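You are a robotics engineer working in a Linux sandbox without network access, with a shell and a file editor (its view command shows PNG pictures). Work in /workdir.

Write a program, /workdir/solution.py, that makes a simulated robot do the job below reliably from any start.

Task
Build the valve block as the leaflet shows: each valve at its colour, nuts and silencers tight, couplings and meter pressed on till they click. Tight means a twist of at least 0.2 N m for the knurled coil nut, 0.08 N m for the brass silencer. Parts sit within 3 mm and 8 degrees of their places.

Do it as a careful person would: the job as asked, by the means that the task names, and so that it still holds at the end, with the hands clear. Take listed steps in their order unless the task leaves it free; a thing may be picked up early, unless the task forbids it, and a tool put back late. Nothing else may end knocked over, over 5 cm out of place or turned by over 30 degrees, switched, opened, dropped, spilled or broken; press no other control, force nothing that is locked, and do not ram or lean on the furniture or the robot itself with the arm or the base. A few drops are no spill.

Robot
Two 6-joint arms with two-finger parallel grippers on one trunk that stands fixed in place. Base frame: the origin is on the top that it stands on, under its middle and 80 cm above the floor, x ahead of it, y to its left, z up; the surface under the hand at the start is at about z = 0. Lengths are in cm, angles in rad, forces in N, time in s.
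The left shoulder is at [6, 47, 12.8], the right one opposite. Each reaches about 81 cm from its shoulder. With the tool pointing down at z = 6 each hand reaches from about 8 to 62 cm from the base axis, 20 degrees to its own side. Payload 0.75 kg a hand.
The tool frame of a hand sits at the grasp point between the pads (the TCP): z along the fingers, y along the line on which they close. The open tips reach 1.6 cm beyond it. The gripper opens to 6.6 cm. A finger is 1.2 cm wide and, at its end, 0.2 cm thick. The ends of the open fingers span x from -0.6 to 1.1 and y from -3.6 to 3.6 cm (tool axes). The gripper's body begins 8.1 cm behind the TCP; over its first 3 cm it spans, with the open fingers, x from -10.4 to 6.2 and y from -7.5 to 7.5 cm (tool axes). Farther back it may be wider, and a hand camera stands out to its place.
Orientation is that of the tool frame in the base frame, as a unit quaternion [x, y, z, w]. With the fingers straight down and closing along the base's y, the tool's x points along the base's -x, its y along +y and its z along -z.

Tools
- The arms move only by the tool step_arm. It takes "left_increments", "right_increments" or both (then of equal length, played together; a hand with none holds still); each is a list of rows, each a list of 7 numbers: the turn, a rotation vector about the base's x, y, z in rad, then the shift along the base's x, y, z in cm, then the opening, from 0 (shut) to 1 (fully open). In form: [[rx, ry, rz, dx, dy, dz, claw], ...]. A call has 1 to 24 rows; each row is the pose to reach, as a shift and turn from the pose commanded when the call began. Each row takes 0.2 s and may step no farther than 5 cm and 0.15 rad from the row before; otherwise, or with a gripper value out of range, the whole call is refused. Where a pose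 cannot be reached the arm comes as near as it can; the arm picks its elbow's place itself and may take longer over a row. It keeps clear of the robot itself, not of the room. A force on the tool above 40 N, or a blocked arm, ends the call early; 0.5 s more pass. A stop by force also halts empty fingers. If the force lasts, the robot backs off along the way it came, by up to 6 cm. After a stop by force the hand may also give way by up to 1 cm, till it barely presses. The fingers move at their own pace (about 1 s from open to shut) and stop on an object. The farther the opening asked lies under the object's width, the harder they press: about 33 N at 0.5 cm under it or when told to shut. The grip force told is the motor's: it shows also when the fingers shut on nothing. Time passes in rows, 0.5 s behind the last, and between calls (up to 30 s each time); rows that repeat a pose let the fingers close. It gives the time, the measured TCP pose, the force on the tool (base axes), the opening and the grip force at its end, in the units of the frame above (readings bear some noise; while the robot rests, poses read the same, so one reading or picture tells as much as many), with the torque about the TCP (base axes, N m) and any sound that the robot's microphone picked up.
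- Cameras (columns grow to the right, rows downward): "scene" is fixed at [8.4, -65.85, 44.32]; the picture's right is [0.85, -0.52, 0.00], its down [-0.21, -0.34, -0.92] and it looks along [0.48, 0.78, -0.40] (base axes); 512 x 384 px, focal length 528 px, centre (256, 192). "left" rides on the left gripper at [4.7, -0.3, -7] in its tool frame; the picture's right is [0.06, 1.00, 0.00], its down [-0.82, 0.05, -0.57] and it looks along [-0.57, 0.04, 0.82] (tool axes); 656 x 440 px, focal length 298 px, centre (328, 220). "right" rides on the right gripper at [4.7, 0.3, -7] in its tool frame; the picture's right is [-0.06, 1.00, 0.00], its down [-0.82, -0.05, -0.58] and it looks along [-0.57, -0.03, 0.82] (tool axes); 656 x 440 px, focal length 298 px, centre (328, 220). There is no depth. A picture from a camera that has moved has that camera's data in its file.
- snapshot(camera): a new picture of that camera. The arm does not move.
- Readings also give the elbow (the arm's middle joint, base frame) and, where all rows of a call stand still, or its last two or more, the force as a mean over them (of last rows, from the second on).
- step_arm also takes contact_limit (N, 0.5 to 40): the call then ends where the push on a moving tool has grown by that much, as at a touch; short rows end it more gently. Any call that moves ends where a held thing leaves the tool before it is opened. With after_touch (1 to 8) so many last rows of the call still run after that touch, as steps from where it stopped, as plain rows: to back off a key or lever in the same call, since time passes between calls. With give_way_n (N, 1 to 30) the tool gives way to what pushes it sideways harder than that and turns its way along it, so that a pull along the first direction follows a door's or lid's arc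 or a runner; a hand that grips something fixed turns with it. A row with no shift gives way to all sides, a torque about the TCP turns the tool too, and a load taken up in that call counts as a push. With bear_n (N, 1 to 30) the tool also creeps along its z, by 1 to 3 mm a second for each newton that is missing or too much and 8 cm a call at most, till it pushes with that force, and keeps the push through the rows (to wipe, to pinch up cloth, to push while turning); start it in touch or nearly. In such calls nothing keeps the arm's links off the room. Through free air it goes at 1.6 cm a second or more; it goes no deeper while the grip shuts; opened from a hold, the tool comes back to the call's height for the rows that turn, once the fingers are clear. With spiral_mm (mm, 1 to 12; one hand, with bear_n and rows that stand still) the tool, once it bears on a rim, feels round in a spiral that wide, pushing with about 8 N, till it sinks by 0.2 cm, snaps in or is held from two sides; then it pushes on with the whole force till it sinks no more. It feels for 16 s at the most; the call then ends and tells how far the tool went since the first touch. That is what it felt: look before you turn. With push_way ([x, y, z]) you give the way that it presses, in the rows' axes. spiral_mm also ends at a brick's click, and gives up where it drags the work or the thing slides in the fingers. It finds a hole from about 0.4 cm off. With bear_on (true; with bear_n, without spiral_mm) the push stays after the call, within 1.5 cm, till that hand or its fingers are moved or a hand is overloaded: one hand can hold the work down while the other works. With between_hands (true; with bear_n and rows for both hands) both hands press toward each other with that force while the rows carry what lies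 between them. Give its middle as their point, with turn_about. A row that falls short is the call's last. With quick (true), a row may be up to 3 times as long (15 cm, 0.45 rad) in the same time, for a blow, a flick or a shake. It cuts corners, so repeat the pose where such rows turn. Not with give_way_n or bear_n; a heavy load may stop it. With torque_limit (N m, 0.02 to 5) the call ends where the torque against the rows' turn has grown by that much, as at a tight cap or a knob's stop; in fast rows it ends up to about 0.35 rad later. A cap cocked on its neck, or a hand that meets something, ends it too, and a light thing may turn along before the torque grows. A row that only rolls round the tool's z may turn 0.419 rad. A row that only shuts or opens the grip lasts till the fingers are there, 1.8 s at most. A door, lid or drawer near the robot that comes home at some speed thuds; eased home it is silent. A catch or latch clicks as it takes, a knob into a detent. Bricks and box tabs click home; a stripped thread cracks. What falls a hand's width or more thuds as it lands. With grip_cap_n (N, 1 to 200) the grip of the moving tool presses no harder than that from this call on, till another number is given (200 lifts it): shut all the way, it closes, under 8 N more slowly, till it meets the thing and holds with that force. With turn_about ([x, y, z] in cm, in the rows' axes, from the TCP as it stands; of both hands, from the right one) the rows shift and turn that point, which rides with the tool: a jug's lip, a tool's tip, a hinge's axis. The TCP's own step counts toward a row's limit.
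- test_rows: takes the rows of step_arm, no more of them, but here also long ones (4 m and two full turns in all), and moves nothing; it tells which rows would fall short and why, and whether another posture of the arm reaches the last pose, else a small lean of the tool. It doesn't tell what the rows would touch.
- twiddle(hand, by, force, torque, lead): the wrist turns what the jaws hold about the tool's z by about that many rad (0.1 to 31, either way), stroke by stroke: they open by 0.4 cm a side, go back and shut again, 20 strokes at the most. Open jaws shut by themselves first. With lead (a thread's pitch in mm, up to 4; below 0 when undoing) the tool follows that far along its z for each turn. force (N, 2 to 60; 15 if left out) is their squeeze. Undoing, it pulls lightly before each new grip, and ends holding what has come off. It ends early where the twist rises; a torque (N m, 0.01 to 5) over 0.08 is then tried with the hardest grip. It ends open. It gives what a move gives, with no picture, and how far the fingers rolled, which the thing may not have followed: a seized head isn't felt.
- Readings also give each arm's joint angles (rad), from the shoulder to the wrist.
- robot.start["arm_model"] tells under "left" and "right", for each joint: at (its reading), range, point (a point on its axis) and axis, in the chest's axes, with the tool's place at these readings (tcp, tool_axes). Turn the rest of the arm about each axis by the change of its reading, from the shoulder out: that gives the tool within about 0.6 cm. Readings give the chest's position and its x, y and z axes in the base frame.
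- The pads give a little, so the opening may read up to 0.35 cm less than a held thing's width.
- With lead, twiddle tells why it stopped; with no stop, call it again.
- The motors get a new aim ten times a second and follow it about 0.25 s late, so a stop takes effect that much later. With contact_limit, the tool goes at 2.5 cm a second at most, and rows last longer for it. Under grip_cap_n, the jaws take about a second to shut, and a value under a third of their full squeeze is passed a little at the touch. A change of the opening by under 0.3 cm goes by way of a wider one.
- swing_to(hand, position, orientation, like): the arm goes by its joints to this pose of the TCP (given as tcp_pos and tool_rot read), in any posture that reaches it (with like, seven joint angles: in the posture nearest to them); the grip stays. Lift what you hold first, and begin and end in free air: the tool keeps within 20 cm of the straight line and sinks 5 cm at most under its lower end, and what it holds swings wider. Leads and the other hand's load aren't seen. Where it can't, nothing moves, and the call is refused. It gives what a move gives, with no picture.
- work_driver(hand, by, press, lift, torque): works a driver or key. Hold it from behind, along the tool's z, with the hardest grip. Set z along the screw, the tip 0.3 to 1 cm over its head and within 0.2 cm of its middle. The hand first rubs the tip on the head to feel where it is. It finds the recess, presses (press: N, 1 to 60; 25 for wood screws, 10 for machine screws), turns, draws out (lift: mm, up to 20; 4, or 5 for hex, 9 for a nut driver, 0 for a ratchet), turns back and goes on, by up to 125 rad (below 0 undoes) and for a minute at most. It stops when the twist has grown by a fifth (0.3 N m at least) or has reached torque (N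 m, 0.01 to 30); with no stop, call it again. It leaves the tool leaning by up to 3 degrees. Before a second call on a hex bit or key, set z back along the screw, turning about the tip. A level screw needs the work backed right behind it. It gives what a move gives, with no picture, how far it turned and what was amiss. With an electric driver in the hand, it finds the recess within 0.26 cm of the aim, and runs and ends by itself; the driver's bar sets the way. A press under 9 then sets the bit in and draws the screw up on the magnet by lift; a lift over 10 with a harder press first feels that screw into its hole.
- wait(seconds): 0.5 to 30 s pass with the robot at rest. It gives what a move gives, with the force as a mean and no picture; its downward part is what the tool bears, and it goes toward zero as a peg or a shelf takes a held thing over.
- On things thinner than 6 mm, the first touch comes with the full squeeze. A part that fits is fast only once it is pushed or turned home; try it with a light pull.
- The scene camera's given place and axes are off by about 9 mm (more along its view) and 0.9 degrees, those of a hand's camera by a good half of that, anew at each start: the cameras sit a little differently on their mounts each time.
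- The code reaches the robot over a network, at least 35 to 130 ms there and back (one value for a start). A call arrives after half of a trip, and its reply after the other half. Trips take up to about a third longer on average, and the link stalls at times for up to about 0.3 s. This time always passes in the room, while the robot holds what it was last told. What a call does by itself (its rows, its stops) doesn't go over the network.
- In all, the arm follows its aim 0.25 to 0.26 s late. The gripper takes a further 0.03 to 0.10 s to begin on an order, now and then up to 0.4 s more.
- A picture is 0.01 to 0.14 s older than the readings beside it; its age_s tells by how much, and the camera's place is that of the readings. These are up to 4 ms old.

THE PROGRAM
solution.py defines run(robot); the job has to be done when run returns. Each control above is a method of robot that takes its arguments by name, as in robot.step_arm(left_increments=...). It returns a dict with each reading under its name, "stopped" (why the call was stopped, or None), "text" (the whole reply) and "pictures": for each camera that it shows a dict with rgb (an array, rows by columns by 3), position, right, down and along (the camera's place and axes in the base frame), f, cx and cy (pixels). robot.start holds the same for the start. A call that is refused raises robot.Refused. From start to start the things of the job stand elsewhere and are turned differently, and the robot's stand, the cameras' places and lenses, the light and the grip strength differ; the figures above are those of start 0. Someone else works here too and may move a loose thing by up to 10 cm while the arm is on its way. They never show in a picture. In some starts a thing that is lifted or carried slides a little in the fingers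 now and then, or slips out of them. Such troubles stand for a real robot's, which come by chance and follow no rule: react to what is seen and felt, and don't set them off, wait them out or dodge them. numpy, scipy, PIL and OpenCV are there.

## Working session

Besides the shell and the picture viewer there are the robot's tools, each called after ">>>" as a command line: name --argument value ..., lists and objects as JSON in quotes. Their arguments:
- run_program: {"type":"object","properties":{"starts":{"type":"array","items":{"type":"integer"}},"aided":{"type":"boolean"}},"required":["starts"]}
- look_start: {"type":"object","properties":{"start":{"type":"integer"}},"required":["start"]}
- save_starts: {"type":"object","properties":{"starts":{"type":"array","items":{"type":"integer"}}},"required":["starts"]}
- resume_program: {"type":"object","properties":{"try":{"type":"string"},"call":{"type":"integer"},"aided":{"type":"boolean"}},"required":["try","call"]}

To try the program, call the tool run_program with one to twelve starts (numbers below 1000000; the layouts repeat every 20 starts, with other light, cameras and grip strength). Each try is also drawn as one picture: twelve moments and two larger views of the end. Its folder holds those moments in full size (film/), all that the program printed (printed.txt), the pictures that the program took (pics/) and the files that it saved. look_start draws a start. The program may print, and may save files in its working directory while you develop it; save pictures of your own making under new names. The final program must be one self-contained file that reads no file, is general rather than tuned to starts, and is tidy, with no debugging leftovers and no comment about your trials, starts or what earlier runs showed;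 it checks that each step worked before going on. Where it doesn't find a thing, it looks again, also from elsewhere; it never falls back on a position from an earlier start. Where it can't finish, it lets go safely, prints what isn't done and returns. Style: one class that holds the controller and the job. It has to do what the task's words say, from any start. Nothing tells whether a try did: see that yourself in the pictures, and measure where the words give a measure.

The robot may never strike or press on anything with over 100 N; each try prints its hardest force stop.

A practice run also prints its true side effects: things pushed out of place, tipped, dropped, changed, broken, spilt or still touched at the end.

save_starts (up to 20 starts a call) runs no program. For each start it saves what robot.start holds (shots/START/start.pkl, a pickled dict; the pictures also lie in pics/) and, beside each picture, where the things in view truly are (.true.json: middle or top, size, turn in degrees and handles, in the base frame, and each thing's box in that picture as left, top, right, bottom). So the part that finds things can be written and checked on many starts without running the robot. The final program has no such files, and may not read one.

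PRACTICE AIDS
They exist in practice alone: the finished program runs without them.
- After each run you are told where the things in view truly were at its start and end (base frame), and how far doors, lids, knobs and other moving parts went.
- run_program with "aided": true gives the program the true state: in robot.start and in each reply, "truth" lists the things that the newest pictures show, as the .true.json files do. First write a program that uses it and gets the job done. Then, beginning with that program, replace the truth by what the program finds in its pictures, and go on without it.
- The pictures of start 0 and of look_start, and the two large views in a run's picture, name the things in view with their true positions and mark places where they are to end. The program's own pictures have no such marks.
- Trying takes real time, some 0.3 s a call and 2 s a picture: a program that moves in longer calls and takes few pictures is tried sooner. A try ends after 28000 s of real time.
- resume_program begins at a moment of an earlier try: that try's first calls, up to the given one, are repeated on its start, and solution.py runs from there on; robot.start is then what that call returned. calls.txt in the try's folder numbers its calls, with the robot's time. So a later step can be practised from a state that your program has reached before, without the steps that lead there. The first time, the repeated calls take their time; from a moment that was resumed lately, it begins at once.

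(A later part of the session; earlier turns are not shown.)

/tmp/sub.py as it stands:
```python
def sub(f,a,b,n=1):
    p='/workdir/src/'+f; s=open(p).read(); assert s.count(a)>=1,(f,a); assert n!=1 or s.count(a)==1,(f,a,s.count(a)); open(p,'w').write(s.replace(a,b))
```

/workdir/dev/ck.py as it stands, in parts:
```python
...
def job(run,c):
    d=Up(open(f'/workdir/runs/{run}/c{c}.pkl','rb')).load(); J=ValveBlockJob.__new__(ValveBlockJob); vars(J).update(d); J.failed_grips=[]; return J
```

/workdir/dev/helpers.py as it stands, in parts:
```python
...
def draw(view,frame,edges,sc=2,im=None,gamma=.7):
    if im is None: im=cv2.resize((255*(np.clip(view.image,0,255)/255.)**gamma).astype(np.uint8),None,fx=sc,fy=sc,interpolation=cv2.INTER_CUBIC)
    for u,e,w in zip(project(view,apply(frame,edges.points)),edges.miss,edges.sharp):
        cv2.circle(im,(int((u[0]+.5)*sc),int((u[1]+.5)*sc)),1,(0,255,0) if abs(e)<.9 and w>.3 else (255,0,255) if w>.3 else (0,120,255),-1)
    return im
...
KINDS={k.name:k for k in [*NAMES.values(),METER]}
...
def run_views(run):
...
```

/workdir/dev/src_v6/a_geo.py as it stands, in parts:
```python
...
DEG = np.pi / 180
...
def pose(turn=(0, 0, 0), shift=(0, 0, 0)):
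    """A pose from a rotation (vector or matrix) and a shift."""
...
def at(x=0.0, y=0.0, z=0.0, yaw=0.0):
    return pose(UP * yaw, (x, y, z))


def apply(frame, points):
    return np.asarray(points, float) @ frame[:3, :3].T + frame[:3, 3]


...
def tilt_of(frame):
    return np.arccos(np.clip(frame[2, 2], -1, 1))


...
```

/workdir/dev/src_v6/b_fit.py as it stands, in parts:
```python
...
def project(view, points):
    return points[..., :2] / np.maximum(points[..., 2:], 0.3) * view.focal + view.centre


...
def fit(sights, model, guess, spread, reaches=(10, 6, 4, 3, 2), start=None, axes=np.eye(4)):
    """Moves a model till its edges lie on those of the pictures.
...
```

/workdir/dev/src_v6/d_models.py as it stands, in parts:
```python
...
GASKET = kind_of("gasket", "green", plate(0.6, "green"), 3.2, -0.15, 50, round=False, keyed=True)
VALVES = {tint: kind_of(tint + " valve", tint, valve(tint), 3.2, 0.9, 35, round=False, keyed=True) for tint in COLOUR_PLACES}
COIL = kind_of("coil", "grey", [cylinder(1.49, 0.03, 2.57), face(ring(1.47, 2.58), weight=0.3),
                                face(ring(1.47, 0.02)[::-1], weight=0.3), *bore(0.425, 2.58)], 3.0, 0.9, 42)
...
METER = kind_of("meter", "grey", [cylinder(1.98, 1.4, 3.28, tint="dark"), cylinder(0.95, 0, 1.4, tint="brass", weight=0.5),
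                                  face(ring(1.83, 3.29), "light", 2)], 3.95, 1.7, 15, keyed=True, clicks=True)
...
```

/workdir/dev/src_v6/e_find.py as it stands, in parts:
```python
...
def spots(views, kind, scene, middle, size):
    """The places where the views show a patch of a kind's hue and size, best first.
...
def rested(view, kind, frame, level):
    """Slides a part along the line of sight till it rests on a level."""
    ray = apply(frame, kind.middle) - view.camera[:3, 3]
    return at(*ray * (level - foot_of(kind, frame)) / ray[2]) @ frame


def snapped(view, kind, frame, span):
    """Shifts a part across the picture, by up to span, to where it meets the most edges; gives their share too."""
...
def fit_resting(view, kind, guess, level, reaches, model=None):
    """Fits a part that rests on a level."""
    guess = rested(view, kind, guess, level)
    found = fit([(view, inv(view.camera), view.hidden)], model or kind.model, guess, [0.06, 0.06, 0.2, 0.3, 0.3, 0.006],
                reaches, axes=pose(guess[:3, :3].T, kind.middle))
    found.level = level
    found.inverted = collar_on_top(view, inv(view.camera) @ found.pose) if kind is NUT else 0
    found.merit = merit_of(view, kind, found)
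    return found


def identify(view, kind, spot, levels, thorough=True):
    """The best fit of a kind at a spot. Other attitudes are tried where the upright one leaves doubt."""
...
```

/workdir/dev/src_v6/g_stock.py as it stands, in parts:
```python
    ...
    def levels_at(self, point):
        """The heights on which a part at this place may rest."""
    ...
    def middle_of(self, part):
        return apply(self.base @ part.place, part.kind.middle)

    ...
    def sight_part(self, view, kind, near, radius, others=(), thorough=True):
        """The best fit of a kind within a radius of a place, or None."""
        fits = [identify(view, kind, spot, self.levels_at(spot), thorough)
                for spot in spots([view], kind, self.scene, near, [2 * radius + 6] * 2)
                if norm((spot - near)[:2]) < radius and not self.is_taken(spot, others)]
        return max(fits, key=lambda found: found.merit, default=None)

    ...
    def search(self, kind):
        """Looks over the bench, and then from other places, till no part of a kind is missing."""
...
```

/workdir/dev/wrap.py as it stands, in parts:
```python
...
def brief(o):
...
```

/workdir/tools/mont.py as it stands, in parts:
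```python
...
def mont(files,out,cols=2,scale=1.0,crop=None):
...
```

```bash
cd /workdir; cat dev/wrap.py; cat dev/h.py; cat dev/ck.py; cat /tmp/sub.py; cat mk.sh; cp -r src dev/src_v6
```

```text
# ================================================================ development wrapper
import pickle, time, traceback, os
np.set_printoptions(precision=2, suppress=True, linewidth=220)
ALL_KINDS = {k.name: k for k in [GASKET, *VALVES.values(), COIL, NUT, COUPLING, SILENCER, METER]}
class Pk(pickle.Pickler):
    def persistent_id(p, o):
        if isinstance(o, SimpleNamespace) and any(o is k for k in ALL_KINDS.values()): return ('kind', o.name)
        if isinstance(o, Shape): return ('shape', tuple(o))
        if isinstance(o, Seat): return ('seat', o.kind.name, o.place)
class Up(pickle.Unpickler):
    def persistent_load(p, i):
        return ALL_KINDS[i[1]] if i[0] == 'kind' else Shape(*i[1]) if i[0] == 'shape' else next(s for s in SEATS if s.kind.name == i[1] and s.place == i[2])
class Proxy:
    def __init__(p, robot): p.robot = robot; p.start = robot.start; p.Refused = robot.Refused; p.n = 0; p.last = robot.start; p.t = 0
    def __getattr__(p, name):
        def f(**k):
            p.n += 1
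            if p.t > STOP_AT + 150: raise SystemExit
            r = getattr(p.robot, name)(**k); p.last = r; p.t = r.get('t', p.t); return r
        return f
def brief(o):
    if isinstance(o, np.ndarray):
        if o.shape == (4, 4):
            f = o @ pose((0, np.pi, 0)) if o[2, 2] < -.5 else o
            return f"<{o[0,3]:.2f} {o[1,3]:.2f} {o[2,3]:.2f} y{yaw_of(f)/DEG:.0f} t{tilt_of(f)/DEG:.1f}>"
        return str(o) if o.size < 7 else f'arr{o.shape}'
    if isinstance(o, Seat): return f'{o.kind.name}@{o.place}'
    if isinstance(o, (float, np.floating)): return f'{o:.2f}'
    if isinstance(o, (tuple, list)): return '(' + ', '.join(map(brief, o[:6])) + (')' if len(o) < 7 else f', ..{len(o)})')
    if isinstance(o, SimpleNamespace):
        if hasattr(o, 'name'): return o.name
        if hasattr(o, 'image'): return f'view{getattr(o, "n", "")}'
        return '{' + ' '.join(f'{k}={brief(v)}' for k, v in vars(o).items() if k not in ('edges', 'information')) + '}'
    return str(o)
class Dev(ValveBlockJob):
    def __init__(s, robot, resume=None):
        s.out = open('trace.txt', 'w', buffering=1); s.depth = 0; s.log = []; s.stack = []; robot = Proxy(robot)
        super().__init__(robot) if not resume else None
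        s.summary = []; job = JOBS.get(int(os.getcwd().split('start')[-1]))
        if job and not resume: s.seats = [SEATS[i] for i in job]
        if resume:
            d = Up(open(resume, 'rb')).load(); robot.n = d.pop('n'); vars(s).update(d); s.robot = robot; s.resumed = True
    def say(s, *a): print(f'{s.robot.n:4d} {s.robot.t:6.1f} ' + ' ' * s.depth + ' '.join(map(str, a)), file=s.out)
    def note(s, *a): s.say('  note', *map(brief, a))
    def checkpoint(s, name):
        d = {k: v for k, v in vars(s).items() if k not in ('robot', 'out', 'log', 'depth', 'stack')}
        d['reply'] = {k: v for k, v in s.reply.items() if k != 'pictures'}; d['n'] = s.robot.n
        Pk(open(name + '.pkl', 'wb')).dump(d); s.say('CHECKPOINT', name, s.robot.n)
    def calibrate(s):
        return [] if getattr(s, 'resumed', False) else super().calibrate()
    def take_stock(s, views):
        if not views: return
        seats = s.seats
        if not s.summary and not s.loose: s.seats = list(SEATS)
        super().take_stock(views); s.seats = seats
        for p in s.loose: s.say('   stock', p.kind.name, brief(s.base @ p.place), brief(p.merit), p.level)
    def fill(s, seat):
        s.checkpoint(f'c{SEATS.index(seat)}'); s.save()
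        if s.robot.t > STOP_AT: return False
        t, n = s.robot.t, s.robot.n
        try: ok = super().fill(seat)
        except Exception:
            ok = False; print(traceback.format_exc()[-500:]); s.say(traceback.format_exc()); s.let_go(seat, True)
        s.summary.append(f"{seat.kind.name[:3]}{s.robot.t - t:.0f}{'' if ok else 'FAIL'}")
        return True
    def step(s, hand, rows, **o):
        try: return super().step(hand, rows, **o)
        finally:
            r = s.reply; n = hand.name
            extra = [l for l in r['text'].split('\n') if not l.startswith(('left', 'right', 'chest', 't:', 'stopped'))]
            s.say('step', n[0], len(rows), o or '', brief(s.tool(hand)), 'F', r[n + '_ft_force'], 'Mz', r[n + '_moment'][2], 'w', r[n + '_grip_width'], 'q6 %.2f/%.2f' % (hand.angles[5], hand.aim[5]), r['stopped'] or '', extra or '')
    def look(s, hand):
        v = super().look(hand); v.n = s.robot.n
        T = s.robot.last.get('truth')
        s.log.append(dict(n=v.n, hand=hand.name, focal=v.focal, centre=v.centre, angles=v.angles, width=v.width, tool=v.tool, camera=v.camera, eye=hand.camera, white=hand.white, base=s.base.copy(), truth=T, tag='/'.join(s.stack[-2:]), left=len(s.seats), held=hand.held and (hand.held.kind.name, hand.held.pose)))
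        return v
    def watch(s, hand, search=False, pushed=False):
        b = s.base.copy(); t = s.tool(hand); r = super().watch(hand, search, pushed); P = s.held_pose(hand)
        s.say('  held', brief(hand.held.pose), 'part at', brief(P), 'drift', (s.tool(hand) - t)[:3, 3], s.true(hand.held.kind, P)); return r
    def true(s, kind, P):
        c = apply(inv(s.base) @ P, kind.middle); key = {'nut': 'nut', 'coil': 'solenoid coil'}.get(kind.name, kind.name)
        T = [t for t in s.robot.last.get('truth') or [] if key in t['name']]
        if not T: return ''
        t = min(T, key=lambda t: norm(t['centre'] - c)); return f"TRUE {t['centre']} y{t['yaw']} t{t['tilt']} foot {t['foot_top_z'][0] - 4.5:.2f}"
    def missing(s, kind): return max(0, super().missing(kind))
    def choose(s, seat):
        part = super().choose(seat)
        return min((p for p in s.loose if p.kind is seat.kind), key=lambda p: (p.stands, p is not part)) if JOBS and not any(p.merit == 1 for p in s.loose if p.kind is seat.kind) else part
    def save(s):
        pickle.dump(dict(views=s.log, start={k: v for k, v in s.robot.start.items() if k != 'pictures'}), open('views.pkl', 'wb'))
def traced(name):
    inner = getattr(Dev, name)
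    def f(s, *a, **k):
        s.say('>', name, *map(brief, a)); s.depth += 1; s.stack.append(name); t = time.process_time()
        try:
            r = inner(s, *a, **k); t = time.process_time() - t
            if r is not None: s.say('=', name, brief(r), f'[{t:.1f}s]' if t > 1 else '')
            return r
        except Exception as e: s.say('!', name, repr(e)); raise
        finally: s.depth -= 1; s.stack.pop()
    setattr(Dev, name, f)
for _n in TRACED:
    if hasattr(Dev, _n): traced(_n)
def run(robot):
    s = Dev(robot, RESUME)
    import builtins, resource
    said = {}
    def quiet(*a):
        s.say('PRINT', *a)
        if not str(a[0]).endswith('fitted'): said.setdefault(str(a[0])[:60], []).append(s.robot.n)
    globals()['print'] = lambda *a, **k: builtins.print(*a, **k) if k else quiet(*a)
    try: s.run()
    except SystemExit: builtins.print('CUT OFF')
    except Exception: traceback.print_exc(); s.say(traceback.format_exc())
    finally: s.save(); builtins.print(*(f'{k} {v[:3]}x{len(v)};' for k, v in said.items())); builtins.print(' '.join(s.summary), 'cpu', round(time.process_time()), 'MB', resource.getrusage(0).ru_maxrss // 1024)
"dev helpers: loads the source pieces into one namespace"
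import glob,pickle,sys,os,time
_src=os.environ.get('SRC') or '/workdir/dev/all.py'
if not os.environ.get('SRC'):
    _t=''.join(open(f).read() for f in sorted(glob.glob('/workdir/src/*.py')))
    if not os.path.exists(_src) or open(_src).read()!=_t: open(_src,'w').write(_t)
exec(compile(open(_src).read(),_src,'exec'))
exec(open('/workdir/dev/helpers.py').read())
"loads a checkpoint into a job without a robot"
exec(open('/workdir/dev/h.py').read())
_w=open('/workdir/dev/wrap.py').read(); exec(_w[:_w.index('class Dev(')])
def job(run,c):
    d=Up(open(f'/workdir/runs/{run}/c{c}.pkl','rb')).load(); J=ValveBlockJob.__new__(ValveBlockJob); vars(J).update(d); J.failed_grips=[]; return J
def sub(f,a,b,n=1):
    p='/workdir/src/'+f; s=open(p).read(); assert s.count(a)>=1,(f,a); assert n!=1 or s.count(a)==1,(f,a,s.count(a)); open(p,'w').write(s.replace(a,b))
#!/bin/bash
# usage: mk.sh [resume.pkl] [stop_at]
cd /workdir
{ cat src/*.py
  echo; echo "RESUME = $( [ -n "$1" ] && [ "$1" != - ] && echo "'/workdir/runs/$1.pkl'" || echo None )"
  echo "STOP_AT = ${2:-2400}"; echo "JOBS = ${JOBS:-dict()}"
  echo "TRACED = 'calibrate take_stock search choose look_again sight_part plan_grip plan_rest close_in pick watch release put_down refind_manifold align start_on_peg feel_for_peg slide_home press_home regrip wind_back tighten is_stuck screw_home inspect return_to bring fill let_go park'.split()"
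  cat dev/wrap.py; } > solution.py
python -c "import ast;ast.parse(open('/workdir/solution.py').read())"
```

```bash
cd /workdir; cat dev/helpers.py; cat tr.sh hl.sh; cat tools/hz.py; cat tools/pv.py; ls runs | tail -30; nproc
```

```text
sys.path.insert(0,'/workdir/tools')
from mont import mont
np.set_printoptions(precision=2,suppress=True,linewidth=200)
def draw(view,frame,edges,sc=2,im=None,gamma=.7):
    if im is None: im=cv2.resize((255*(np.clip(view.image,0,255)/255.)**gamma).astype(np.uint8),None,fx=sc,fy=sc,interpolation=cv2.INTER_CUBIC)
    for u,e,w in zip(project(view,apply(frame,edges.points)),edges.miss,edges.sharp):
        cv2.circle(im,(int((u[0]+.5)*sc),int((u[1]+.5)*sc)),1,(0,255,0) if abs(e)<.9 and w>.3 else (255,0,255) if w>.3 else (0,120,255),-1)
    return im
def load(run): return pickle.load(open(f'/workdir/runs/{run}/log.pkl','rb'))
def views(run):
    D=load(run); V=[]
    for d in D['views']:
        v=SimpleNamespace(**d); v.image=v.image.astype(np.float32); v.hidden=silhouette(v,fingers(v.width),inv(v.eye),4); V.append(v)
    return D,V
NAMES={'valve gasket':GASKET,'solenoid coil':COIL,'knurled coil nut':NUT,'outlet coupling':COUPLING,'brass silencer':SILENCER,**{k.name:k for k in VALVES.values()}}
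KINDS={k.name:k for k in [*NAMES.values(),METER]}
def wviews(run):
    D,V=views(run); H={}
    for hand in('left','right'):
        G=np.vstack([colours_at(v,np.array([[x,y,0] for x in(-5.5,-3.5,-1.5,2.4) for y in(-9,-3,3,9)])) for v in V[:20] if v.hand==hand]); G=G[G.max(1)<235]
        H[hand]=SimpleNamespace(name=hand,white=np.median(G/G.mean(1,keepdims=True),0))
    for v in V: v.hand=H[v.hand]
    T={}
    for v in V:
        for t in v.truth or []:
            if not any(k[0]==t['name'] and norm(np.array(k[1])-t['centre'])<.8 for k in T): T[t['name'],tuple(t['centre'])]=t
    D['truth']=list(T.values())
    for t in D['truth']: t['c']=apply(D['base'],t['centre']); t['kind']=NAMES.get(t['name'],METER if 'meter' in t['name'] else None)
    return D,V
RUNS=sorted(r.split('/')[-1] for r in glob.glob('/workdir/runs/015_*'))
def run_views(run):
    "the views of a dev try, by call number"
    from PIL import Image
    d=f'/workdir/runs/{run}'; L=pickle.load(open(d+'/views.pkl','rb'))['views']
    calls=[int(l.split()[0]) for l in open(d+'/calls.txt') if 'snapshot' in l]
    files=sorted((f for f in glob.glob(d+'/pics/*.png') if int(f.split('/')[-1].split('_')[0])>0),key=lambda f:int(f.split('/')[-1].split('_')[0]))
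    F=dict(zip(calls[::-1],files[::-1])); M={m['n']:m for m in L}
    def get(n):
        v=SimpleNamespace(**M[n]); v.rgb=np.array(Image.open(F[n]).convert('RGB')); v.image=cv2.GaussianBlur(v.rgb.astype(np.float32),(0,0),.7)
        v.hand=SimpleNamespace(name=v.hand,white=v.white,camera=v.eye); v.hidden=silhouette(v,fingers(v.width),inv(v.eye),4); return v
    get.meta=M; return get
#!/bin/bash
# tr.sh run from to [pattern to drop]
awk -v a=$2 -v b=$3 '$1>=a && $1<=b' /workdir/runs/$1/trace.txt | grep -v -E "sight_part|CHECKPOINT|stock |> choose|> plan_grip|> watch|= watch|> plan_rest|> bring|= bring|> pick|= choose|> look_again|> close_in|> align|> release${4:+|$4}" | sed -E 's/ +/ /g; s/; the commanded.*//; s/stopped in row/row/; s/\((left|right) hand\)//' | cut -c1-190
#!/bin/bash
# hl.sh run from to: the main lines only
awk -v a=$2 -v b=$3 '$1>=a && $1<=b' /workdir/runs/$1/trace.txt | grep -E "> fill|= plan_grip|= close_in|PRINT|= inspect|= start_on|= feel|= plan_rest|= press|= screw|> search|> refind${4:+|$4}" | sed -E 's/ +/ /g; s/kind=//; s/ opening=[0-9.]*//; s/hand=//; s/ width=/ w/; s/ \[[0-9.]*s\]//' | uniq -f2 | cut -c1-150 | head -70
import sys,re; sys.path.insert(0,'/workdir/dev')
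from h import *
from multiprocessing import Pool
def one(run):
    G=run_views(run); out=[]
    for l in open(f'/workdir/runs/{run}/trace.txt'):
        m=re.search(r'held <(\S+) (\S+) (\S+) \S+ t(\S+)> part at <(\S+) (\S+) (\S+) .*TRUE .* t(\d+) foot (\S+)',l)
        if not m: continue
        n=int(l.split()[0])
        if n not in G.meta or not G.meta[n]['held']: continue
        name,held=G.meta[n]['held']
        if name not in sys.argv[1].split(',') or float(m[4])>3 or int(m[8])>5: continue
        err=float(m[7])-float(m[9])
        if abs(err)>1 or float(m[7])>9.5 or 'put_down' in G.meta[n]['tag']: continue
        v=G(n); k=KINDS[name]; axes=pose(held[:3,:3].T,k.middle)
        spin=0.02 if not k.round or len(k.spins)>1 else .0005
        f=max((fit([(v,inv(v.eye),v.hidden)],mo,held,[.0005,.0005,spin,.4,.1,.4],(14,8,4,3,2),None,axes) for mo in k.close_ups),key=lambda f:f.score)
        true=float(m[3])+err
        out.append((run[-3:],G.meta[n]['hand'][0],name,n,float(m[3])-true,f.pose[2,3]-true,f.score))
    return out
runs=sorted(r.split('/')[-1] for r in glob.glob('/workdir/runs/020_*'))
R=sum(Pool(6).map(one,runs),[])
for name in sys.argv[1].split(','):
    A=np.array([r[4:] for r in R if r[2]==name]); print(name,len(A),'now: mean %.2f sd %.2f max %.2f'%(A[:,0].mean(),A[:,0].std(),abs(A[:,0]).max()),'free: mean %.2f sd %.2f max %.2f'%(A[:,1].mean(),A[:,1].std(),abs(A[:,1]-A[:,1].mean()).max()),'corr',np.corrcoef(A[:,:2].T)[0,1].round(2))
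    if name=='nut':
      for key in sorted({r[:2] for r in R}):
        print(key,' '.join(f'{r[4]:+.2f}/{r[5]:+.2f}' for r in R if r[:2]==key and r[2]==name)[:150])
"pv.py run calls cols scale [crop]: montage of a try's pictures"
import sys; sys.path.insert(0,'/workdir/dev')
from h import *
G=run_views(sys.argv[1]); idx=eval(sys.argv[2]); cols=int(sys.argv[3]); sc=float(sys.argv[4])
crop=tuple(map(int,sys.argv[5].split(','))) if len(sys.argv)>5 else None
ims=[]
for i in idx:
    if i not in G.meta: continue
    im=(255*(G(i).rgb/255.)**.75).astype(np.uint8)
    if crop: im=im[crop[1]:crop[3],crop[0]:crop[2]].copy()
    im=cv2.resize(im,None,fx=sc,fy=sc,interpolation=cv2.INTER_CUBIC if sc>1 else cv2.INTER_AREA)
    cv2.putText(im,f"{i} {G.meta[i]['tag'].split('/')[-1]}",(3,14),0,0.45,(0,255,255),1); ims.append(im)
mont(ims,'/tmp/a.png',cols)
018_start310
018_start311
018_start312
018_start313
018_start315
018_start319
019_start400
019_start401
019_start402
019_start403
019_start404
019_start407
019_start409
019_start412
019_start414
019_start416
019_start417
019_start418
020_start501
020_start504
020_start507
020_start509
020_start510
020_start512
020_start513
020_start514
020_start515
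020_start516
020_start517
020_start518
2
```

```bash
cd /workdir; ./tr.sh 020_start517 300 375 "step" | head -70; python tools/pv.py 020_start517 "[322,325,328,345,348,351]" 3 0.75
```

```text
 300 416.2 note inspect 0.80 <0.00 -6.00 0.66 y-0 t0.0>
 300 416.2 = inspect <0.00 -6.00 0.66 y-0 t0.0> 
 300 416.2 = fill True [4.6s]
 300 416.2 PRINT red valve fitted
 300 416.2 > fill yellow valve@(0, 0.0, 0.6)
 300 416.2 = plan_grip {cost=4.00 hand=left grip=<0.30 0.00 2.45 y0 t0.0> direct=False width=3.20 opening=5.20 room=5.19} 
 300 416.2 > park right
 303 422.9 = plan_grip {cost=4.20 hand=left grip=<0.30 0.00 2.45 y0 t0.0> direct=False width=3.20 opening=5.20 room=6.34} 
 310 430.3 note close 0.62 <5.36 30.37 -2.38 y68 t16.8>
 311 431.6 = close_in {kind=yellow valve pose=<0.32 0.00 2.51 y0 t0.0> width=3.09} 
 312 433.3 = pick (left, False) 
 312 433.3 > put_down left yellow valve@(0, 0.0, 0.6)
 312 433.3 = plan_rest <-8.59 13.87 -2.20 y0 t0.0> 
 314 437.4 held <0.37 -0.01 2.51 y0 t0.0> part at <-6.88 13.44 4.85 y-1 t0.8> drift [-0.05 0.04 0.01] TRUE [28.4, 3.5, 10.7] y-91.0 t3 foot 4.80
 319 445.3 = plan_grip {cost=0.72 hand=right grip=<0.30 0.00 2.45 y0 t0.0> direct=True width=3.20 opening=5.20 room=1.29} 
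 319 445.3 > park left
 322 452.3 = plan_grip {cost=8.97 hand=left grip=<0.84 -0.00 2.07 y180 t110.0> direct=False width=3.20 opening=5.20 room=0.15} 
 322 452.3 > park right
 325 460.9 = plan_grip {cost=0.81 hand=right grip=<0.30 0.00 2.45 y0 t0.0> direct=True width=3.20 opening=5.20 room=1.21} 
 325 460.9 > park left
 328 469.1 = plan_grip {cost=10.09 hand=left grip=<0.93 -0.00 1.92 y180 t100.0> direct=False width=3.20 opening=5.20 room=0.02} 
 328 469.1 > park right
 335 482.7 note close 0.66 <-8.87 15.48 -0.10 y86 t82.5>
 338 484.5 note close 0.67 <-8.70 15.86 0.03 y90 t86.9>
 340 485.3 note close 0.67 <-8.73 15.98 0.03 y91 t86.7>
 340 485.3 ! close_in Setback("the fingers don't get round it")
 340 485.3 ! pick Setback("the fingers don't get round it")
 340 485.3 ! bring Setback("the fingers don't get round it")
 340 485.3 PRINT yellow valve: the fingers don't get round it
 340 485.3 > let_go yellow valve@(0, 0.0, 0.6) False
 342 488.9 = plan_grip {cost=10.23 hand=right grip=<0.96 0.00 1.86 y0 t50.0> direct=False width=3.20 opening=5.20 room=-0.09} 
 342 488.9 > park left
 345 497.6 = plan_grip {cost=11.48 hand=left grip=<0.00 1.04 1.57 y-90 t80.0> direct=False width=4.30 opening=6.30 room=0.46} 
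 345 497.6 > park right
 348 507.4 = plan_grip {cost=1.09 hand=right grip=<0.30 0.00 2.45 y0 t0.0> direct=True width=3.20 opening=5.20 room=1.33} 
 348 507.4 > park left
 351 515.6 = plan_grip {cost=1.05 hand=right grip=<0.30 0.00 2.45 y0 t0.0> direct=True width=3.20 opening=5.20 room=1.33} 
 356 520.4 note close 0.43 <-8.79 14.97 -2.20 y-4 t3.7>
 357 521.8 = close_in {kind=yellow valve pose=<0.38 0.00 2.50 y0 t0.0> width=3.09} 
 358 523.6 = pick (right, True) [2.1s]
 358 523.6 > start_on_peg right yellow valve@(0, 0.0, 0.6)
 360 526.0 held <0.23 0.00 2.50 y0 t0.0> part at <0.42 -0.03 8.96 y-0 t0.2> drift [ 0.02 -0.05 0.1 ] TRUE [35.5, -9.9, 14.8] y-90.0 t0 foot 8.90
 366 531.0 held <0.22 0.01 2.50 y0 t0.0> part at <-0.00 -0.00 7.27 y0 t0.2> drift [ 0.03 -0.02 -0.01] TRUE [35.0, -9.9, 13.1] y-90.0 t0 foot 7.30
 366 531.0 > feel_for_peg right yellow valve@(0, 0.0, 0.6) <0.00 0.00 7.42 y0 t0.0> 4
 369 533.5 held <0.22 0.00 2.50 y0 t0.0> part at <0.08 0.06 6.29 y0 t1.0> drift [ 0. 0.01 -0.03] TRUE [35.1, -9.8, 12.1] y-90.0 t1 foot 6.30
 369 533.5 = feel_for_peg True 
 369 533.5 = start_on_peg True 
 369 533.5 > slide_home right yellow valve@(0, 0.0, 0.6)
 371 537.2 held <0.22 -0.00 2.50 y0 t0.0> part at <-0.05 -0.05 1.67 y-0 t0.4> drift [-0.09 0.03 0.01] TRUE [35.1, -9.9, 7.5] y-90.0 t0 foot 1.70
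 373 538.7 held <0.22 0.00 2.50 y0 t0.0> part at <-0.04 -0.06 0.61 y0 t0.2> drift [-0.03 0.02 0.03] TRUE [35.0, -9.9, 6.4] y-90.0 t0 foot 0.60
 373 538.7 = slide_home True 
 373 538.7 > is_stuck right yellow valve@(0, 0.0, 0.6) True 0
 373 538.7 = is_stuck False 
 375 542.5 > inspect right yellow valve@(0, 0.0, 0.6)
```

View /tmp/a.png

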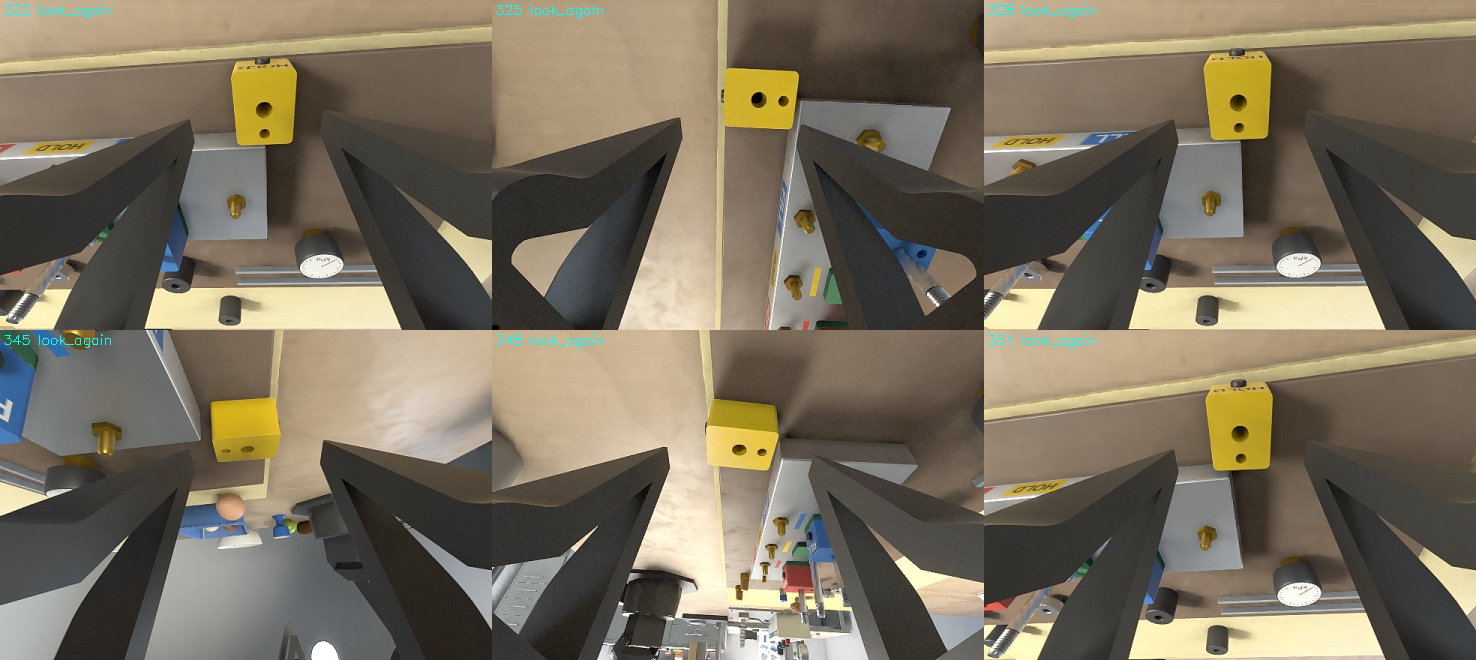

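```bash
cd /workdir; cat > /tmp/t1.py <<'E'
exec(open('/workdir/dev/ck.py').read())
run='020_start517'; G=run_views(run); J=job(run,5); k=VALVES['yellow']
ims=[]
for n in (322,325,328,345,348,351):
    v=G(n); J.base=v.base
    near=np.array([-8.59,13.87,-0.9])
    sp=[s for s in spots([v],k,J.scene,near,[11.6]*2)]
    print(n,'spots',[s.round(1) for s in sp],[J.levels_at(s) for s in sp], 'truth',[(apply(J.base,t['centre']).round(2),t['tilt']) for t in v.truth if 'yellow' in t['name']])
    for s in sp[:1]:
        a=identify(v,k,s,J.levels_at(s),False); b=identify(v,k,s,J.levels_at(s),True)
        print('   quick',brief(a.pose),a.level,round(a.score,2),round(a.merit,2),' thorough',brief(b.pose),b.level,round(b.score,2),round(b.merit,2))
    f=None
    for lv in (-2.2,-2.5,-2.8,-1.9):
        g=at(-8.59,13.87,-2.2)
        _,g=snapped(v,k,rested(v,k,g,lv),1.2)
        c=fit_resting(v,k,g,lv,(10,6,3,2)); print('   known',lv,brief(c.pose),round(c.score,2),round(c.merit,2)); f=f or c
    u=project(v,apply(inv(v.camera)@f.pose,k.middle)).astype(int)*2
    im=draw(v,inv(v.camera)@f.pose,f.edges[0]); ims.append(cv2.copyMakeBorder(im,200,200,200,200,0)[u[1]:u[1]+400,u[0]:u[0]+400])
mont(ims,'/tmp/a.png',3)
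E
python /tmp/t1.py
```

```text
322 spots [array([-8.2, 14.1, -0.6])] [[-2.2]] truth [(array([-8.41, 14.12, -1.09]), 0)]
   quick <-8.46 13.90 -2.09 y-0 t3.8> -2.2 0.61 0.61  thorough <-9.00 14.95 0.02 y89 t83.4> -2.2 0.7 0.7
   known -2.2 <-8.45 13.91 -2.19 y-1 t3.1> 0.81 0.81
   known -2.5 <-8.40 13.95 -2.50 y-0 t1.0> 0.88 0.88
   known -2.8 <-8.36 13.98 -2.80 y0 t2.2> 0.47 0.47
   known -1.9 <-8.50 13.67 -1.87 y-0 t6.6> 0.46 0.46
325 spots [array([-8.4, 13.9, -0.6])] [[-2.2]] truth [(array([-8.41, 14.12, -1.09]), 0)]
   quick <-8.38 14.14 -2.14 y0 t4.6> -2.2 0.84 0.84  thorough <-8.38 14.14 -2.14 y0 t4.6> -2.2 0.84 0.84
   known -2.2 <-8.46 14.08 -2.19 y-0 t2.9> 0.9 0.9
   known -2.5 <-8.26 13.88 -2.49 y-0 t4.1> 0.84 0.84
   known -2.8 <-8.48 13.84 -2.80 y1 t1.9> 0.46 0.44
   known -1.9 <-8.51 14.21 -1.88 y0 t4.6> 0.55 0.55
328 spots [array([-8.2, 13.9, -0.6])] [[-2.2]] truth [(array([-8.41, 14.12, -1.09]), 0)]
   quick <-8.47 13.92 -2.09 y-0 t3.6> -2.2 0.55 0.55  thorough <-8.96 15.19 0.09 y88 t89.0> -2.2 0.75 0.75
   known -2.2 <-8.46 13.92 -2.19 y-0 t3.2> 0.78 0.78
   known -2.5 <-8.42 13.91 -2.50 y-0 t0.8> 0.89 0.89
   known -2.8 <-8.39 13.92 -2.80 y-1 t1.7> 0.43 0.43
   known -1.9 <-8.50 13.89 -1.88 y-0 t5.1> 0.41 0.41
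345 spots [array([-8.8, 14.7, -0.6])] [[-2.2, -3.1]] truth [(array([-8.81, 15.22, -1.09]), 0)]
   quick <-8.81 14.42 -2.05 y-4 t6.0> -2.2 0.6 0.6  thorough <-8.81 14.42 -2.05 y-4 t6.0> -2.2 0.6 0.6
   known -2.2 <-8.75 14.73 -2.23 y-5 t3.2> 0.7 0.7
   known -2.5 <-8.73 15.22 -2.50 y-4 t1.5> 0.9 0.9
   known -2.8 <-8.60 15.77 -2.78 y-4 t8.3> 0.58 0.57
   known -1.9 <-8.85 14.23 -1.94 y-4 t7.4> 0.58 0.58
348 spots [array([-8.2, 15.7, -0.6])] [[-2.2]] truth [(array([-8.81, 15.22, -1.09]), 0)]
   quick <-8.68 15.13 -2.16 y-4 t2.1> -2.2 0.82 0.73  thorough <-8.68 15.13 -2.16 y-4 t2.1> -2.2 0.82 0.73
   known -2.2 <-8.68 15.12 -2.20 y-4 t1.3> 0.91 0.8
   known -2.5 <-8.64 14.96 -2.49 y-3 t2.1> 0.69 0.64
   known -2.8 <-8.59 14.81 -2.79 y-4 t2.6> 0.47 0.44
   known -1.9 <-8.73 15.26 -1.89 y-3 t4.2> 0.57 0.49
351 spots [array([-8.6, 14.9, -0.6])] [[-2.2]] truth [(array([-8.81, 15.22, -1.09]), 0)]
   quick <-8.77 14.97 -2.10 y-4 t3.4> -2.2 0.74 0.74  thorough <-8.77 14.97 -2.10 y-4 t3.4> -2.2 0.74 0.74
   known -2.2 <-8.76 14.98 -2.19 y-4 t2.8> 0.9 0.9
   known -2.5 <-8.72 14.92 -2.49 y-4 t1.2> 0.78 0.78
   known -2.8 <-8.33 14.98 -2.78 y-4 t6.5> 0.51 0.5
   known -1.9 <-8.80 14.97 -1.88 y-4 t4.3> 0.4 0.4
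```

View /tmp/a.png

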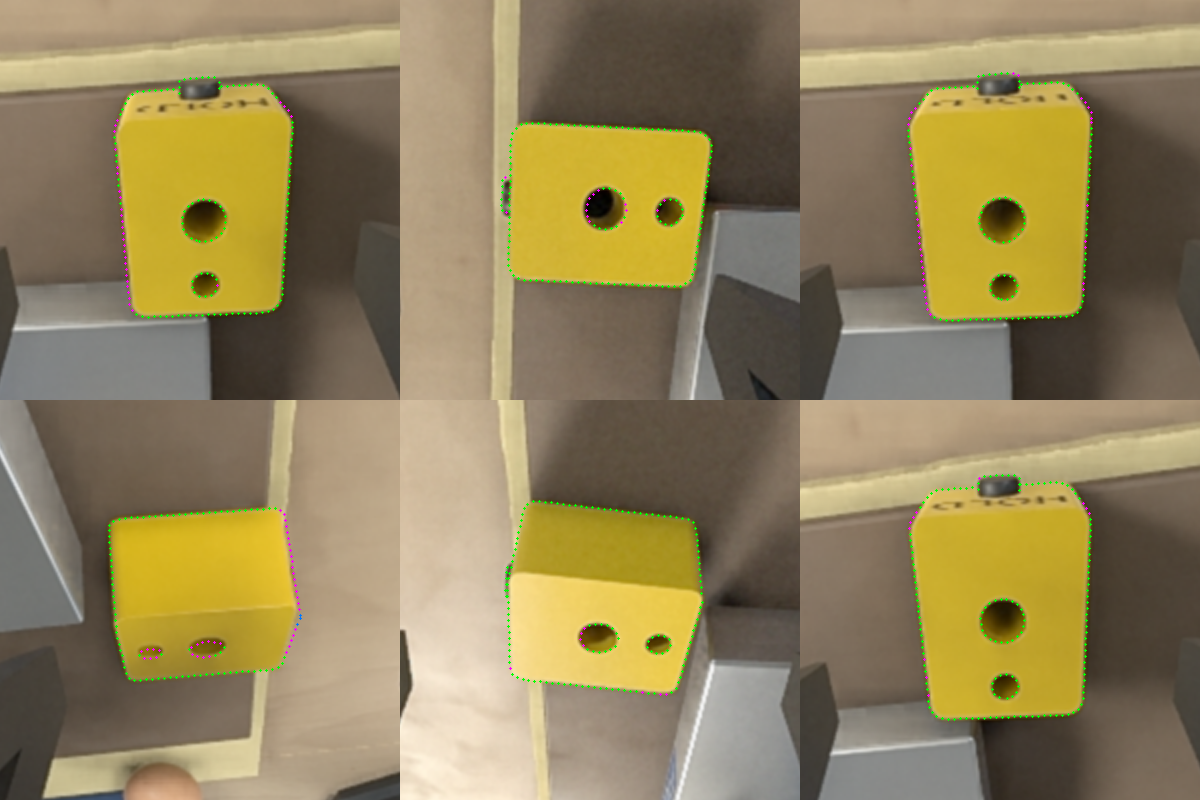

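```bash
cd /workdir; cat > tools/cz.py <<'E'
"close_in views: fixed height against height by scale"
import sys,re; sys.path.insert(0,'/workdir/dev')
from h import *
from multiprocessing import Pool
def one(run):
    G=run_views(run); out=[]; k=None
    for l in open(f'/workdir/runs/{run}/trace.txt'):
        m=re.search(r'> close_in \S+ (.+?) <(\S+) (\S+) (\S+) y(\S+) t(\S+)> (\S+)',l)
        if m: k=KINDS[m[1]]; level=float(m[7]); tilt=float(m[6]); cid=int(l.split()[0])
        m=re.search(r'note close (\S+) <(\S+) (\S+) (\S+) y(\S+) t(\S+)>',l)
        if not m or tilt>1 or float(m[6])>9: continue
        n=int(l.split()[0])
        if n not in G.meta: continue
        v=G(n); g=rested(v,k,at(float(m[2]),float(m[3]),float(m[4]),float(m[5])*DEG),level)
        res=[]
        for sp in (0.006,0.025):
            f=max((fit([(v,inv(v.camera),v.hidden)],mo,g,[0.06,0.06,0.2,0.3,0.3,sp],(8,4,3,2),axes=pose(g[:3,:3].T,k.middle)) for mo in k.close_ups),key=lambda f:f.score)
            res+=[f.score,apply(f.pose,k.middle)[2]-k.middle[2]-level]
        out.append((run[-3:],G.meta[n]['hand'][0],k.name.split()[-1],'regrip' in G.meta[n]['tag'],cid,n,*res))
    return out
runs=sorted(r.split('/')[-1] for r in glob.glob('/workdir/runs/020_*'))
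R=sum(Pool(2).map(one,runs),[]); pickle.dump(R,open('/tmp/cz.pkl','wb'))
for key in sorted({r[2:4] for r in R}):
    A=np.array([r[6:] for r in R if r[2:4]==key])
    S=[r for r in R if r[2:4]==key]
    d=[a[9]-b[9] for a,b in zip(S,S[1:]) if a[0]==b[0] and a[4]==b[4]]
    print(key,len(A),'score fixed %.2f (min %.2f, 5%% %.2f) free %.2f (min %.2f, 5%% %.2f)'%(A[:,0].mean(),A[:,0].min(),np.quantile(A[:,0],.05),A[:,2].mean(),A[:,2].min(),np.quantile(A[:,2],.05)),'dz mean %.2f sd %.2f range %.2f %.2f'%(A[:,3].mean(),A[:,3].std(),A[:,3].min(),A[:,3].max()),'repeat sd %.2f'%(np.std(d)/1.41 if d else 0))
E
time python tools/cz.py; python tools/hz.py gasket,"blue valve","red valve",coil,coupling
```

```text
('coil', False) 56 score fixed 0.72 (min 0.12, 5% 0.50) free 0.78 (min 0.12, 5% 0.63) dz mean -0.02 sd 0.03 range -0.08 0.11 repeat sd 0.00
('coupling', False) 41 score fixed 0.81 (min 0.09, 5% 0.79) free 0.82 (min 0.09, 5% 0.80) dz mean -0.00 sd 0.01 range -0.02 0.01 repeat sd 0.00
('gasket', False) 58 score fixed 0.79 (min 0.59, 5% 0.62) free 0.83 (min 0.65, 5% 0.69) dz mean -0.01 sd 0.03 range -0.07 0.05 repeat sd 0.00
('gasket', True) 5 score fixed 0.45 (min 0.42, 5% 0.43) free 0.45 (min 0.45, 5% 0.45) dz mean -0.01 sd 0.00 range -0.01 -0.00 repeat sd 0.00
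('meter', False) 10 score fixed 0.66 (min 0.52, 5% 0.54) free 0.81 (min 0.76, 5% 0.77) dz mean -0.08 sd 0.04 range -0.16 -0.00 repeat sd 0.00
('meter', True) 10 score fixed 0.80 (min 0.68, 5% 0.72) free 0.83 (min 0.76, 5% 0.79) dz mean -0.00 sd 0.04 range -0.07 0.07 repeat sd 0.00
('nut', False) 54 score fixed 0.77 (min 0.61, 5% 0.70) free 0.77 (min 0.62, 5% 0.71) dz mean -0.01 sd 0.01 range -0.03 0.01 repeat sd 0.00
('nut', True) 259 score fixed 0.74 (min 0.27, 5% 0.66) free 0.74 (min 0.28, 5% 0.66) dz mean -0.00 sd 0.01 range -0.02 0.02 repeat sd 0.00
('silencer', False) 24 score fixed 0.74 (min 0.60, 5% 0.63) free 0.74 (min 0.60, 5% 0.63) dz mean 0.00 sd 0.00 range -0.00 0.01 repeat sd 0.00
('silencer', True) 78 score fixed 0.81 (min 0.22, 5% 0.75) free 0.81 (min 0.22, 5% 0.76) dz mean 0.01 sd 0.00 range -0.00 0.01 repeat sd 0.00
('valve', False) 55 score fixed 0.78 (min 0.05, 5% 0.45) free 0.87 (min 0.05, 5% 0.80) dz mean -0.03 sd 0.04 range -0.15 0.08 repeat sd 0.00
gasket 197 now: mean -0.01 sd 0.07 max 0.22 free: mean 0.01 sd 0.05 max 0.16 corr 0.75
blue valve 65 now: mean -0.07 sd 0.14 max 0.72 free: mean -0.01 sd 0.09 max 0.57 corr 0.73
red valve 66 now: mean -0.01 sd 0.08 max 0.19 free: mean -0.01 sd 0.04 max 0.10 corr 0.61
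coil 144 now: mean -0.00 sd 0.06 max 0.20 free: mean 0.07 sd 0.05 max 0.14 corr 0.53
coupling 126 now: mean 0.03 sd 0.07 max 0.22 free: mean -0.01 sd 0.17 max 0.68 corr 0.08
real	0m16.614s
user	0m30.545s
sys	0m0.600s
```

```bash
cd /workdir; cat > /tmp/e1.py <<'E'
exec(open('/tmp/sub.py').read())
sub('e_find.py','''    """Fits a part that rests on a level."""''','''    """Fits a part that rests on a level. From close by, its size corrects the height a little."""''')
sub('e_find.py','[0.06, 0.06, 0.2, 0.3, 0.3, 0.006]','[0.06, 0.06, 0.2, 0.3, 0.3, 0.03]')
E
python /tmp/e1.py; grep -A3 "> look_again" runs/020_start507/trace.txt | head -12 | cut -c1-260
cat > tools/la.py <<'E'
"look_again views, fitted anew"
import sys,re; sys.path.insert(0,'/workdir/dev')
exec(open('/workdir/dev/ck.py').read())
from multiprocessing import Pool
def one(run):
    G=run_views(run); out=[]; lines=open(f'/workdir/runs/{run}/trace.txt').read().split('\n'); J=None
    for i,l in enumerate(lines):
        m=re.search(r'CHECKPOINT c(\d+)',l)
        if m: J=job(run,int(m[1]))
        m=re.search(r'> sight_part view(\d+) (.+?) \[(.+?)\] 2.80',l)
        if not m: continue
        n=int(m[1]); k=KINDS[m[2]]; near=np.array(m[3].split(),float); v=G(n); J.base=v.base
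        o=re.search(r'pose=<(\S+) (\S+) (\S+) y(\S+) t(\S+)>.*merit=(\S+?)}',lines[i+1])
        T=[t for t in v.truth or [] if (NAMES.get(t['name']) or ('meter' in t['name'] and METER)) is k]
        t=min(T,key=lambda t:norm((apply(v.base,t['centre'])-near)[:2]),default=None)
        if t and norm((apply(v.base,t['centre'])-near)[:2])>2.8: t=None
        f=J.sight_part(v,k,near,2.8,[p for p in J.loose if norm((J.middle_of(p)-near)[:2])>3.2])
        def tl(x): return min(x,180-x) if k is COIL or k is GASKET else x
        out.append(dict(run=run[-3:],n=n,kind=k.name.split()[-1],old=o and (tl(float(o[5])),float(o[6])),new=f and (tl(tilt_of(f.pose)/DEG),f.merit),true=t and tl(t['tilt']),level=f and f.level,truelevel=t and t['foot_top_z'][0]-4.5))
    return out
runs=sorted(r.split('/')[-1] for r in glob.glob('/workdir/runs/'+sys.argv[1]+'_*'))
R=sum(Pool(2).map(one,runs,1),[]); pickle.dump(R,open('/tmp/la.pkl','wb'))
for kind in sorted({r['kind'] for r in R}):
    S=[r for r in R if r['kind']==kind and (r['true'] is None or r['true']<2) and r['old'] and r['new']]
    for key in('old','new'):
        A=np.array([r[key] for r in S]); print(kind,key,len(A),'tilt q50/90/max',np.quantile(A[:,0],[.5,.9,1]).round(1),'>6:',(A[:,0]>6).sum(),'>9:',(A[:,0]>9).sum(),'merit q5/50',np.quantile(A[:,1],[.05,.5]).round(2))
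for r in R:
    if (r['true'] or 0)>=2 or not r['new'] or r['new'][0]>9 or r['true'] is not None and abs(r['level']-r['truelevel'])>.4: print(*(brief(x) for x in r.values()))
E
time python tools/la.py 020
```

```text
  48   71.0    > look_again left {kind=gasket place=<47.21 20.65 3.03 y-1 t0.1> level=-1.50 stands=True merit=0.93}
  49   71.0     > sight_part view49 gasket [12.02 26.17 -1.2 ] 2.80 ({kind=red valve place=<30.60 22.03 2.35 y91 t0.1> level=-2.20 stands=True merit=0.94}, {kind=blue valve place=<26.25 12.18 2.36 y-98 t0.1> level=-2.20 stands=True merit=0.94}, {kind=gasket pl
  49   71.0      = sight_part {pose=<11.84 26.25 -1.49 y-0 t0.8> score=0.91 count=141.00 level=-1.50 inverted=0 merit=0.91} 
  49   71.0    > plan_grip {kind=gasket place=<47.03 20.72 3.03 y-1 t0.1> level=-1.50 stands=True merit=0.91} gasket@(0, 6.0, 0)
--
  81  107.5    > look_again left {kind=gasket place=<47.11 7.60 3.04 y-1 t0.1> level=-1.50 stands=True merit=0.91}
  82  107.5     > sight_part view82 gasket [12.16 13.08 -1.2 ] 2.80 ({kind=red valve place=<30.60 22.03 2.35 y91 t0.1> level=-2.20 stands=True merit=0.94}, {kind=blue valve place=<26.25 12.18 2.36 y-98 t0.1> level=-2.20 stands=True merit=0.94}, {kind=gasket pl
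  82  107.5      = sight_part {pose=<11.97 13.16 -1.48 y-0 t0.8> score=0.91 count=138.00 level=-1.50 inverted=0 merit=0.91} 
  82  107.5    > plan_grip {kind=gasket place=<46.93 7.68 3.04 y-1 t0.1> level=-1.50 stands=True merit=0.91} gasket@(0, -6.0, 0)
--
  97  133.6    > look_again right {kind=gasket place=<26.06 1.14 2.35 y-1 t0.1> level=-2.20 stands=True merit=1}
  98  133.6     > sight_part view98 gasket [-8.92  6.47 -1.92] 2.80 ({kind=red valve place=<30.60 22.03 2.35 y91 t0.1> level=-2.20 stands=True merit=0.94}, {kind=blue valve place=<26.25 12.18 2.36 y-98 t0.1> level=-2.20 stands=True merit=0.94}, {kind=gasket pl
coil old 58 tilt q50/90/max [ 1.6  2.9 88.8] >6: 3 >9: 3 merit q5/50 [0.29 0.74]
coil new 58 tilt q50/90/max [ 1.5  2.7 88.9] >6: 3 >9: 3 merit q5/50 [0.31 0.75]
coupling old 41 tilt q50/90/max [ 1.6  2.3 16. ] >6: 2 >9: 2 merit q5/50 [0.82 0.86]
coupling new 41 tilt q50/90/max [ 1.6  2.5 15.4] >6: 2 >9: 2 merit q5/50 [0.82 0.86]
gasket old 57 tilt q50/90/max [1.4 4.6 6.1] >6: 1 >9: 0 merit q5/50 [0.72 0.89]
gasket new 57 tilt q50/90/max [1.4 3.3 5. ] >6: 0 >9: 0 merit q5/50 [0.76 0.89]
meter old 10 tilt q50/90/max [1.8 2.5 3.3] >6: 0 >9: 0 merit q5/50 [0.64 0.73]
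meter new 10 tilt q50/90/max [0.8 1.1 1.2] >6: 0 >9: 0 merit q5/50 [0.67 0.8 ]
nut old 48 tilt q50/90/max [2.7 4.6 8.7] >6: 3 >9: 0 merit q5/50 [0.61 0.81]
nut new 48 tilt q50/90/max [2.8 4.6 8. ] >6: 2 >9: 0 merit q5/50 [0.6  0.81]
silencer old 30 tilt q50/90/max [  1.4  99.5 113. ] >6: 4 >9: 4 merit q5/50 [0.51 0.62]
silencer new 30 tilt q50/90/max [  1.4 103.9 176.1] >6: 5 >9: 5 merit q5/50 [0.5  0.62]
valve old 61 tilt q50/90/max [ 2.1  4.2 89.7] >6: 5 >9: 4 merit q5/50 [0.7  0.92]
valve new 61 tilt q50/90/max [2.  3.5 4.6] >6: 0 >9: 0 merit q5/50 [0.73 0.93]
501 328 coil (22.30, 0.20) (22.18, 0.22) 0 -3.10 -3.10
501 332 coil (88.80, 0.22) (88.91, 0.22) 0 -3.10 -3.10
501 471 nut (2.70, 0.54) (177.30, 0.55) 180 0 0.00
501 473 nut (3.10, 0.59) (176.59, 0.58) 180 0 0.00
501 492 nut (89.90, 0.57) (89.88, 0.58) 90 -2.20 -2.70
501 822 coupling None None None None None
501 828 coupling (16.00, 0.77) (14.72, 0.76) 0 -4.50 -4.50
504 289 valve (22.70, 0.76) (17.32, 0.80) 19 -3.10 -3.10
504 346 coil None None None None None
507 205 valve None None None None None
507 256 valve (18.90, 0.96) (18.95, 0.96) 19 -3.10 -3.10
507 264 valve (18.70, 0.92) (18.80, 0.92) 19 -3.10 -3.10
507 272 valve None None 19 None -3.10
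507 277 valve (18.80, 0.89) (18.85, 0.90) 19 -3.10 -3.10
507 280 valve (91.00, 0.39) (89.22, 0.39) 19 -3.10 -3.10
507 306 valve (88.60, 0.83) (88.83, 0.84) 90 -4.50 -4.50
507 309 valve (89.30, 0.84) (88.96, 0.88) 90 -4.50 -4.50
509 831 silencer (113.00, 0.58) (112.85, 0.58) None -2.20 None
509 833 silencer None (106.17, 0.59) 95 -2.20 -2.80
509 837 silencer (110.90, 0.59) (111.04, 0.58) None -2.20 None
509 855 silencer (93.30, 0.82) (93.41, 0.82) 96 -2.20 -2.80
509 933 silencer None None None None None
509 937 silencer (99.10, 0.55) (99.07, 0.55) None -2.20 None
509 953 silencer (103.10, 0.57) (103.09, 0.57) None -2.20 None
510 532 nut (91.50, 0.53) (91.54, 0.52) 90 -3.10 -3.40
510 624 nut (86.10, 0.52) (86.14, 0.51) 90 -3.10 -3.40
510 643 nut (89.10, 0.45) (89.09, 0.45) 90 -2.20 -2.50
510 792 coupling (15.20, 0.83) (15.37, 0.83) 0 -2.20 -2.20
512 499 nut (44.80, 0.90) (44.76, 0.91) 48 -3.10 -3.90
512 584 nut (86.30, 0.60) (86.28, 0.60) 90 0 -0.40
512 611 nut (87.90, 0.59) (88.12, 0.60) 90 -2.20 -2.30
513 262 coil (17.30, 0.83) (17.13, 0.82) 18 -3.10 -3.30
513 321 coil None None 90 None -0.40
513 325 coil (88.90, 0.43) None 90 None -0.40
513 559 nut (90.70, 0.63) (90.70, 0.63) 90 -3.10 -3.40
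513 1277 silencer (4.00, 0.56) (176.08, 0.56) None -2.20 None
514 172 valve None None None None None
514 240 valve (15.50, 0.92) (15.48, 0.93) 16 -3.10 -3.10
515 253 coil None None None None None
515 307 coil (23.30, 0.88) (23.10, 0.88) 23 -3.10 -3.30
515 521 nut (45.70, 0.59) (45.68, 0.59) 45 -3.10 -3.70
516 744 coupling None None None None None
517 303 valve (17.30, 0.94) (17.12, 0.95) 19 -3.10 -3.10
518 251 coil (87.00, 0.27) (87.01, 0.27) 0 -3.10 -3.10
real	0m36.230s
user	1m9.127s
sys	0m0.415s
```

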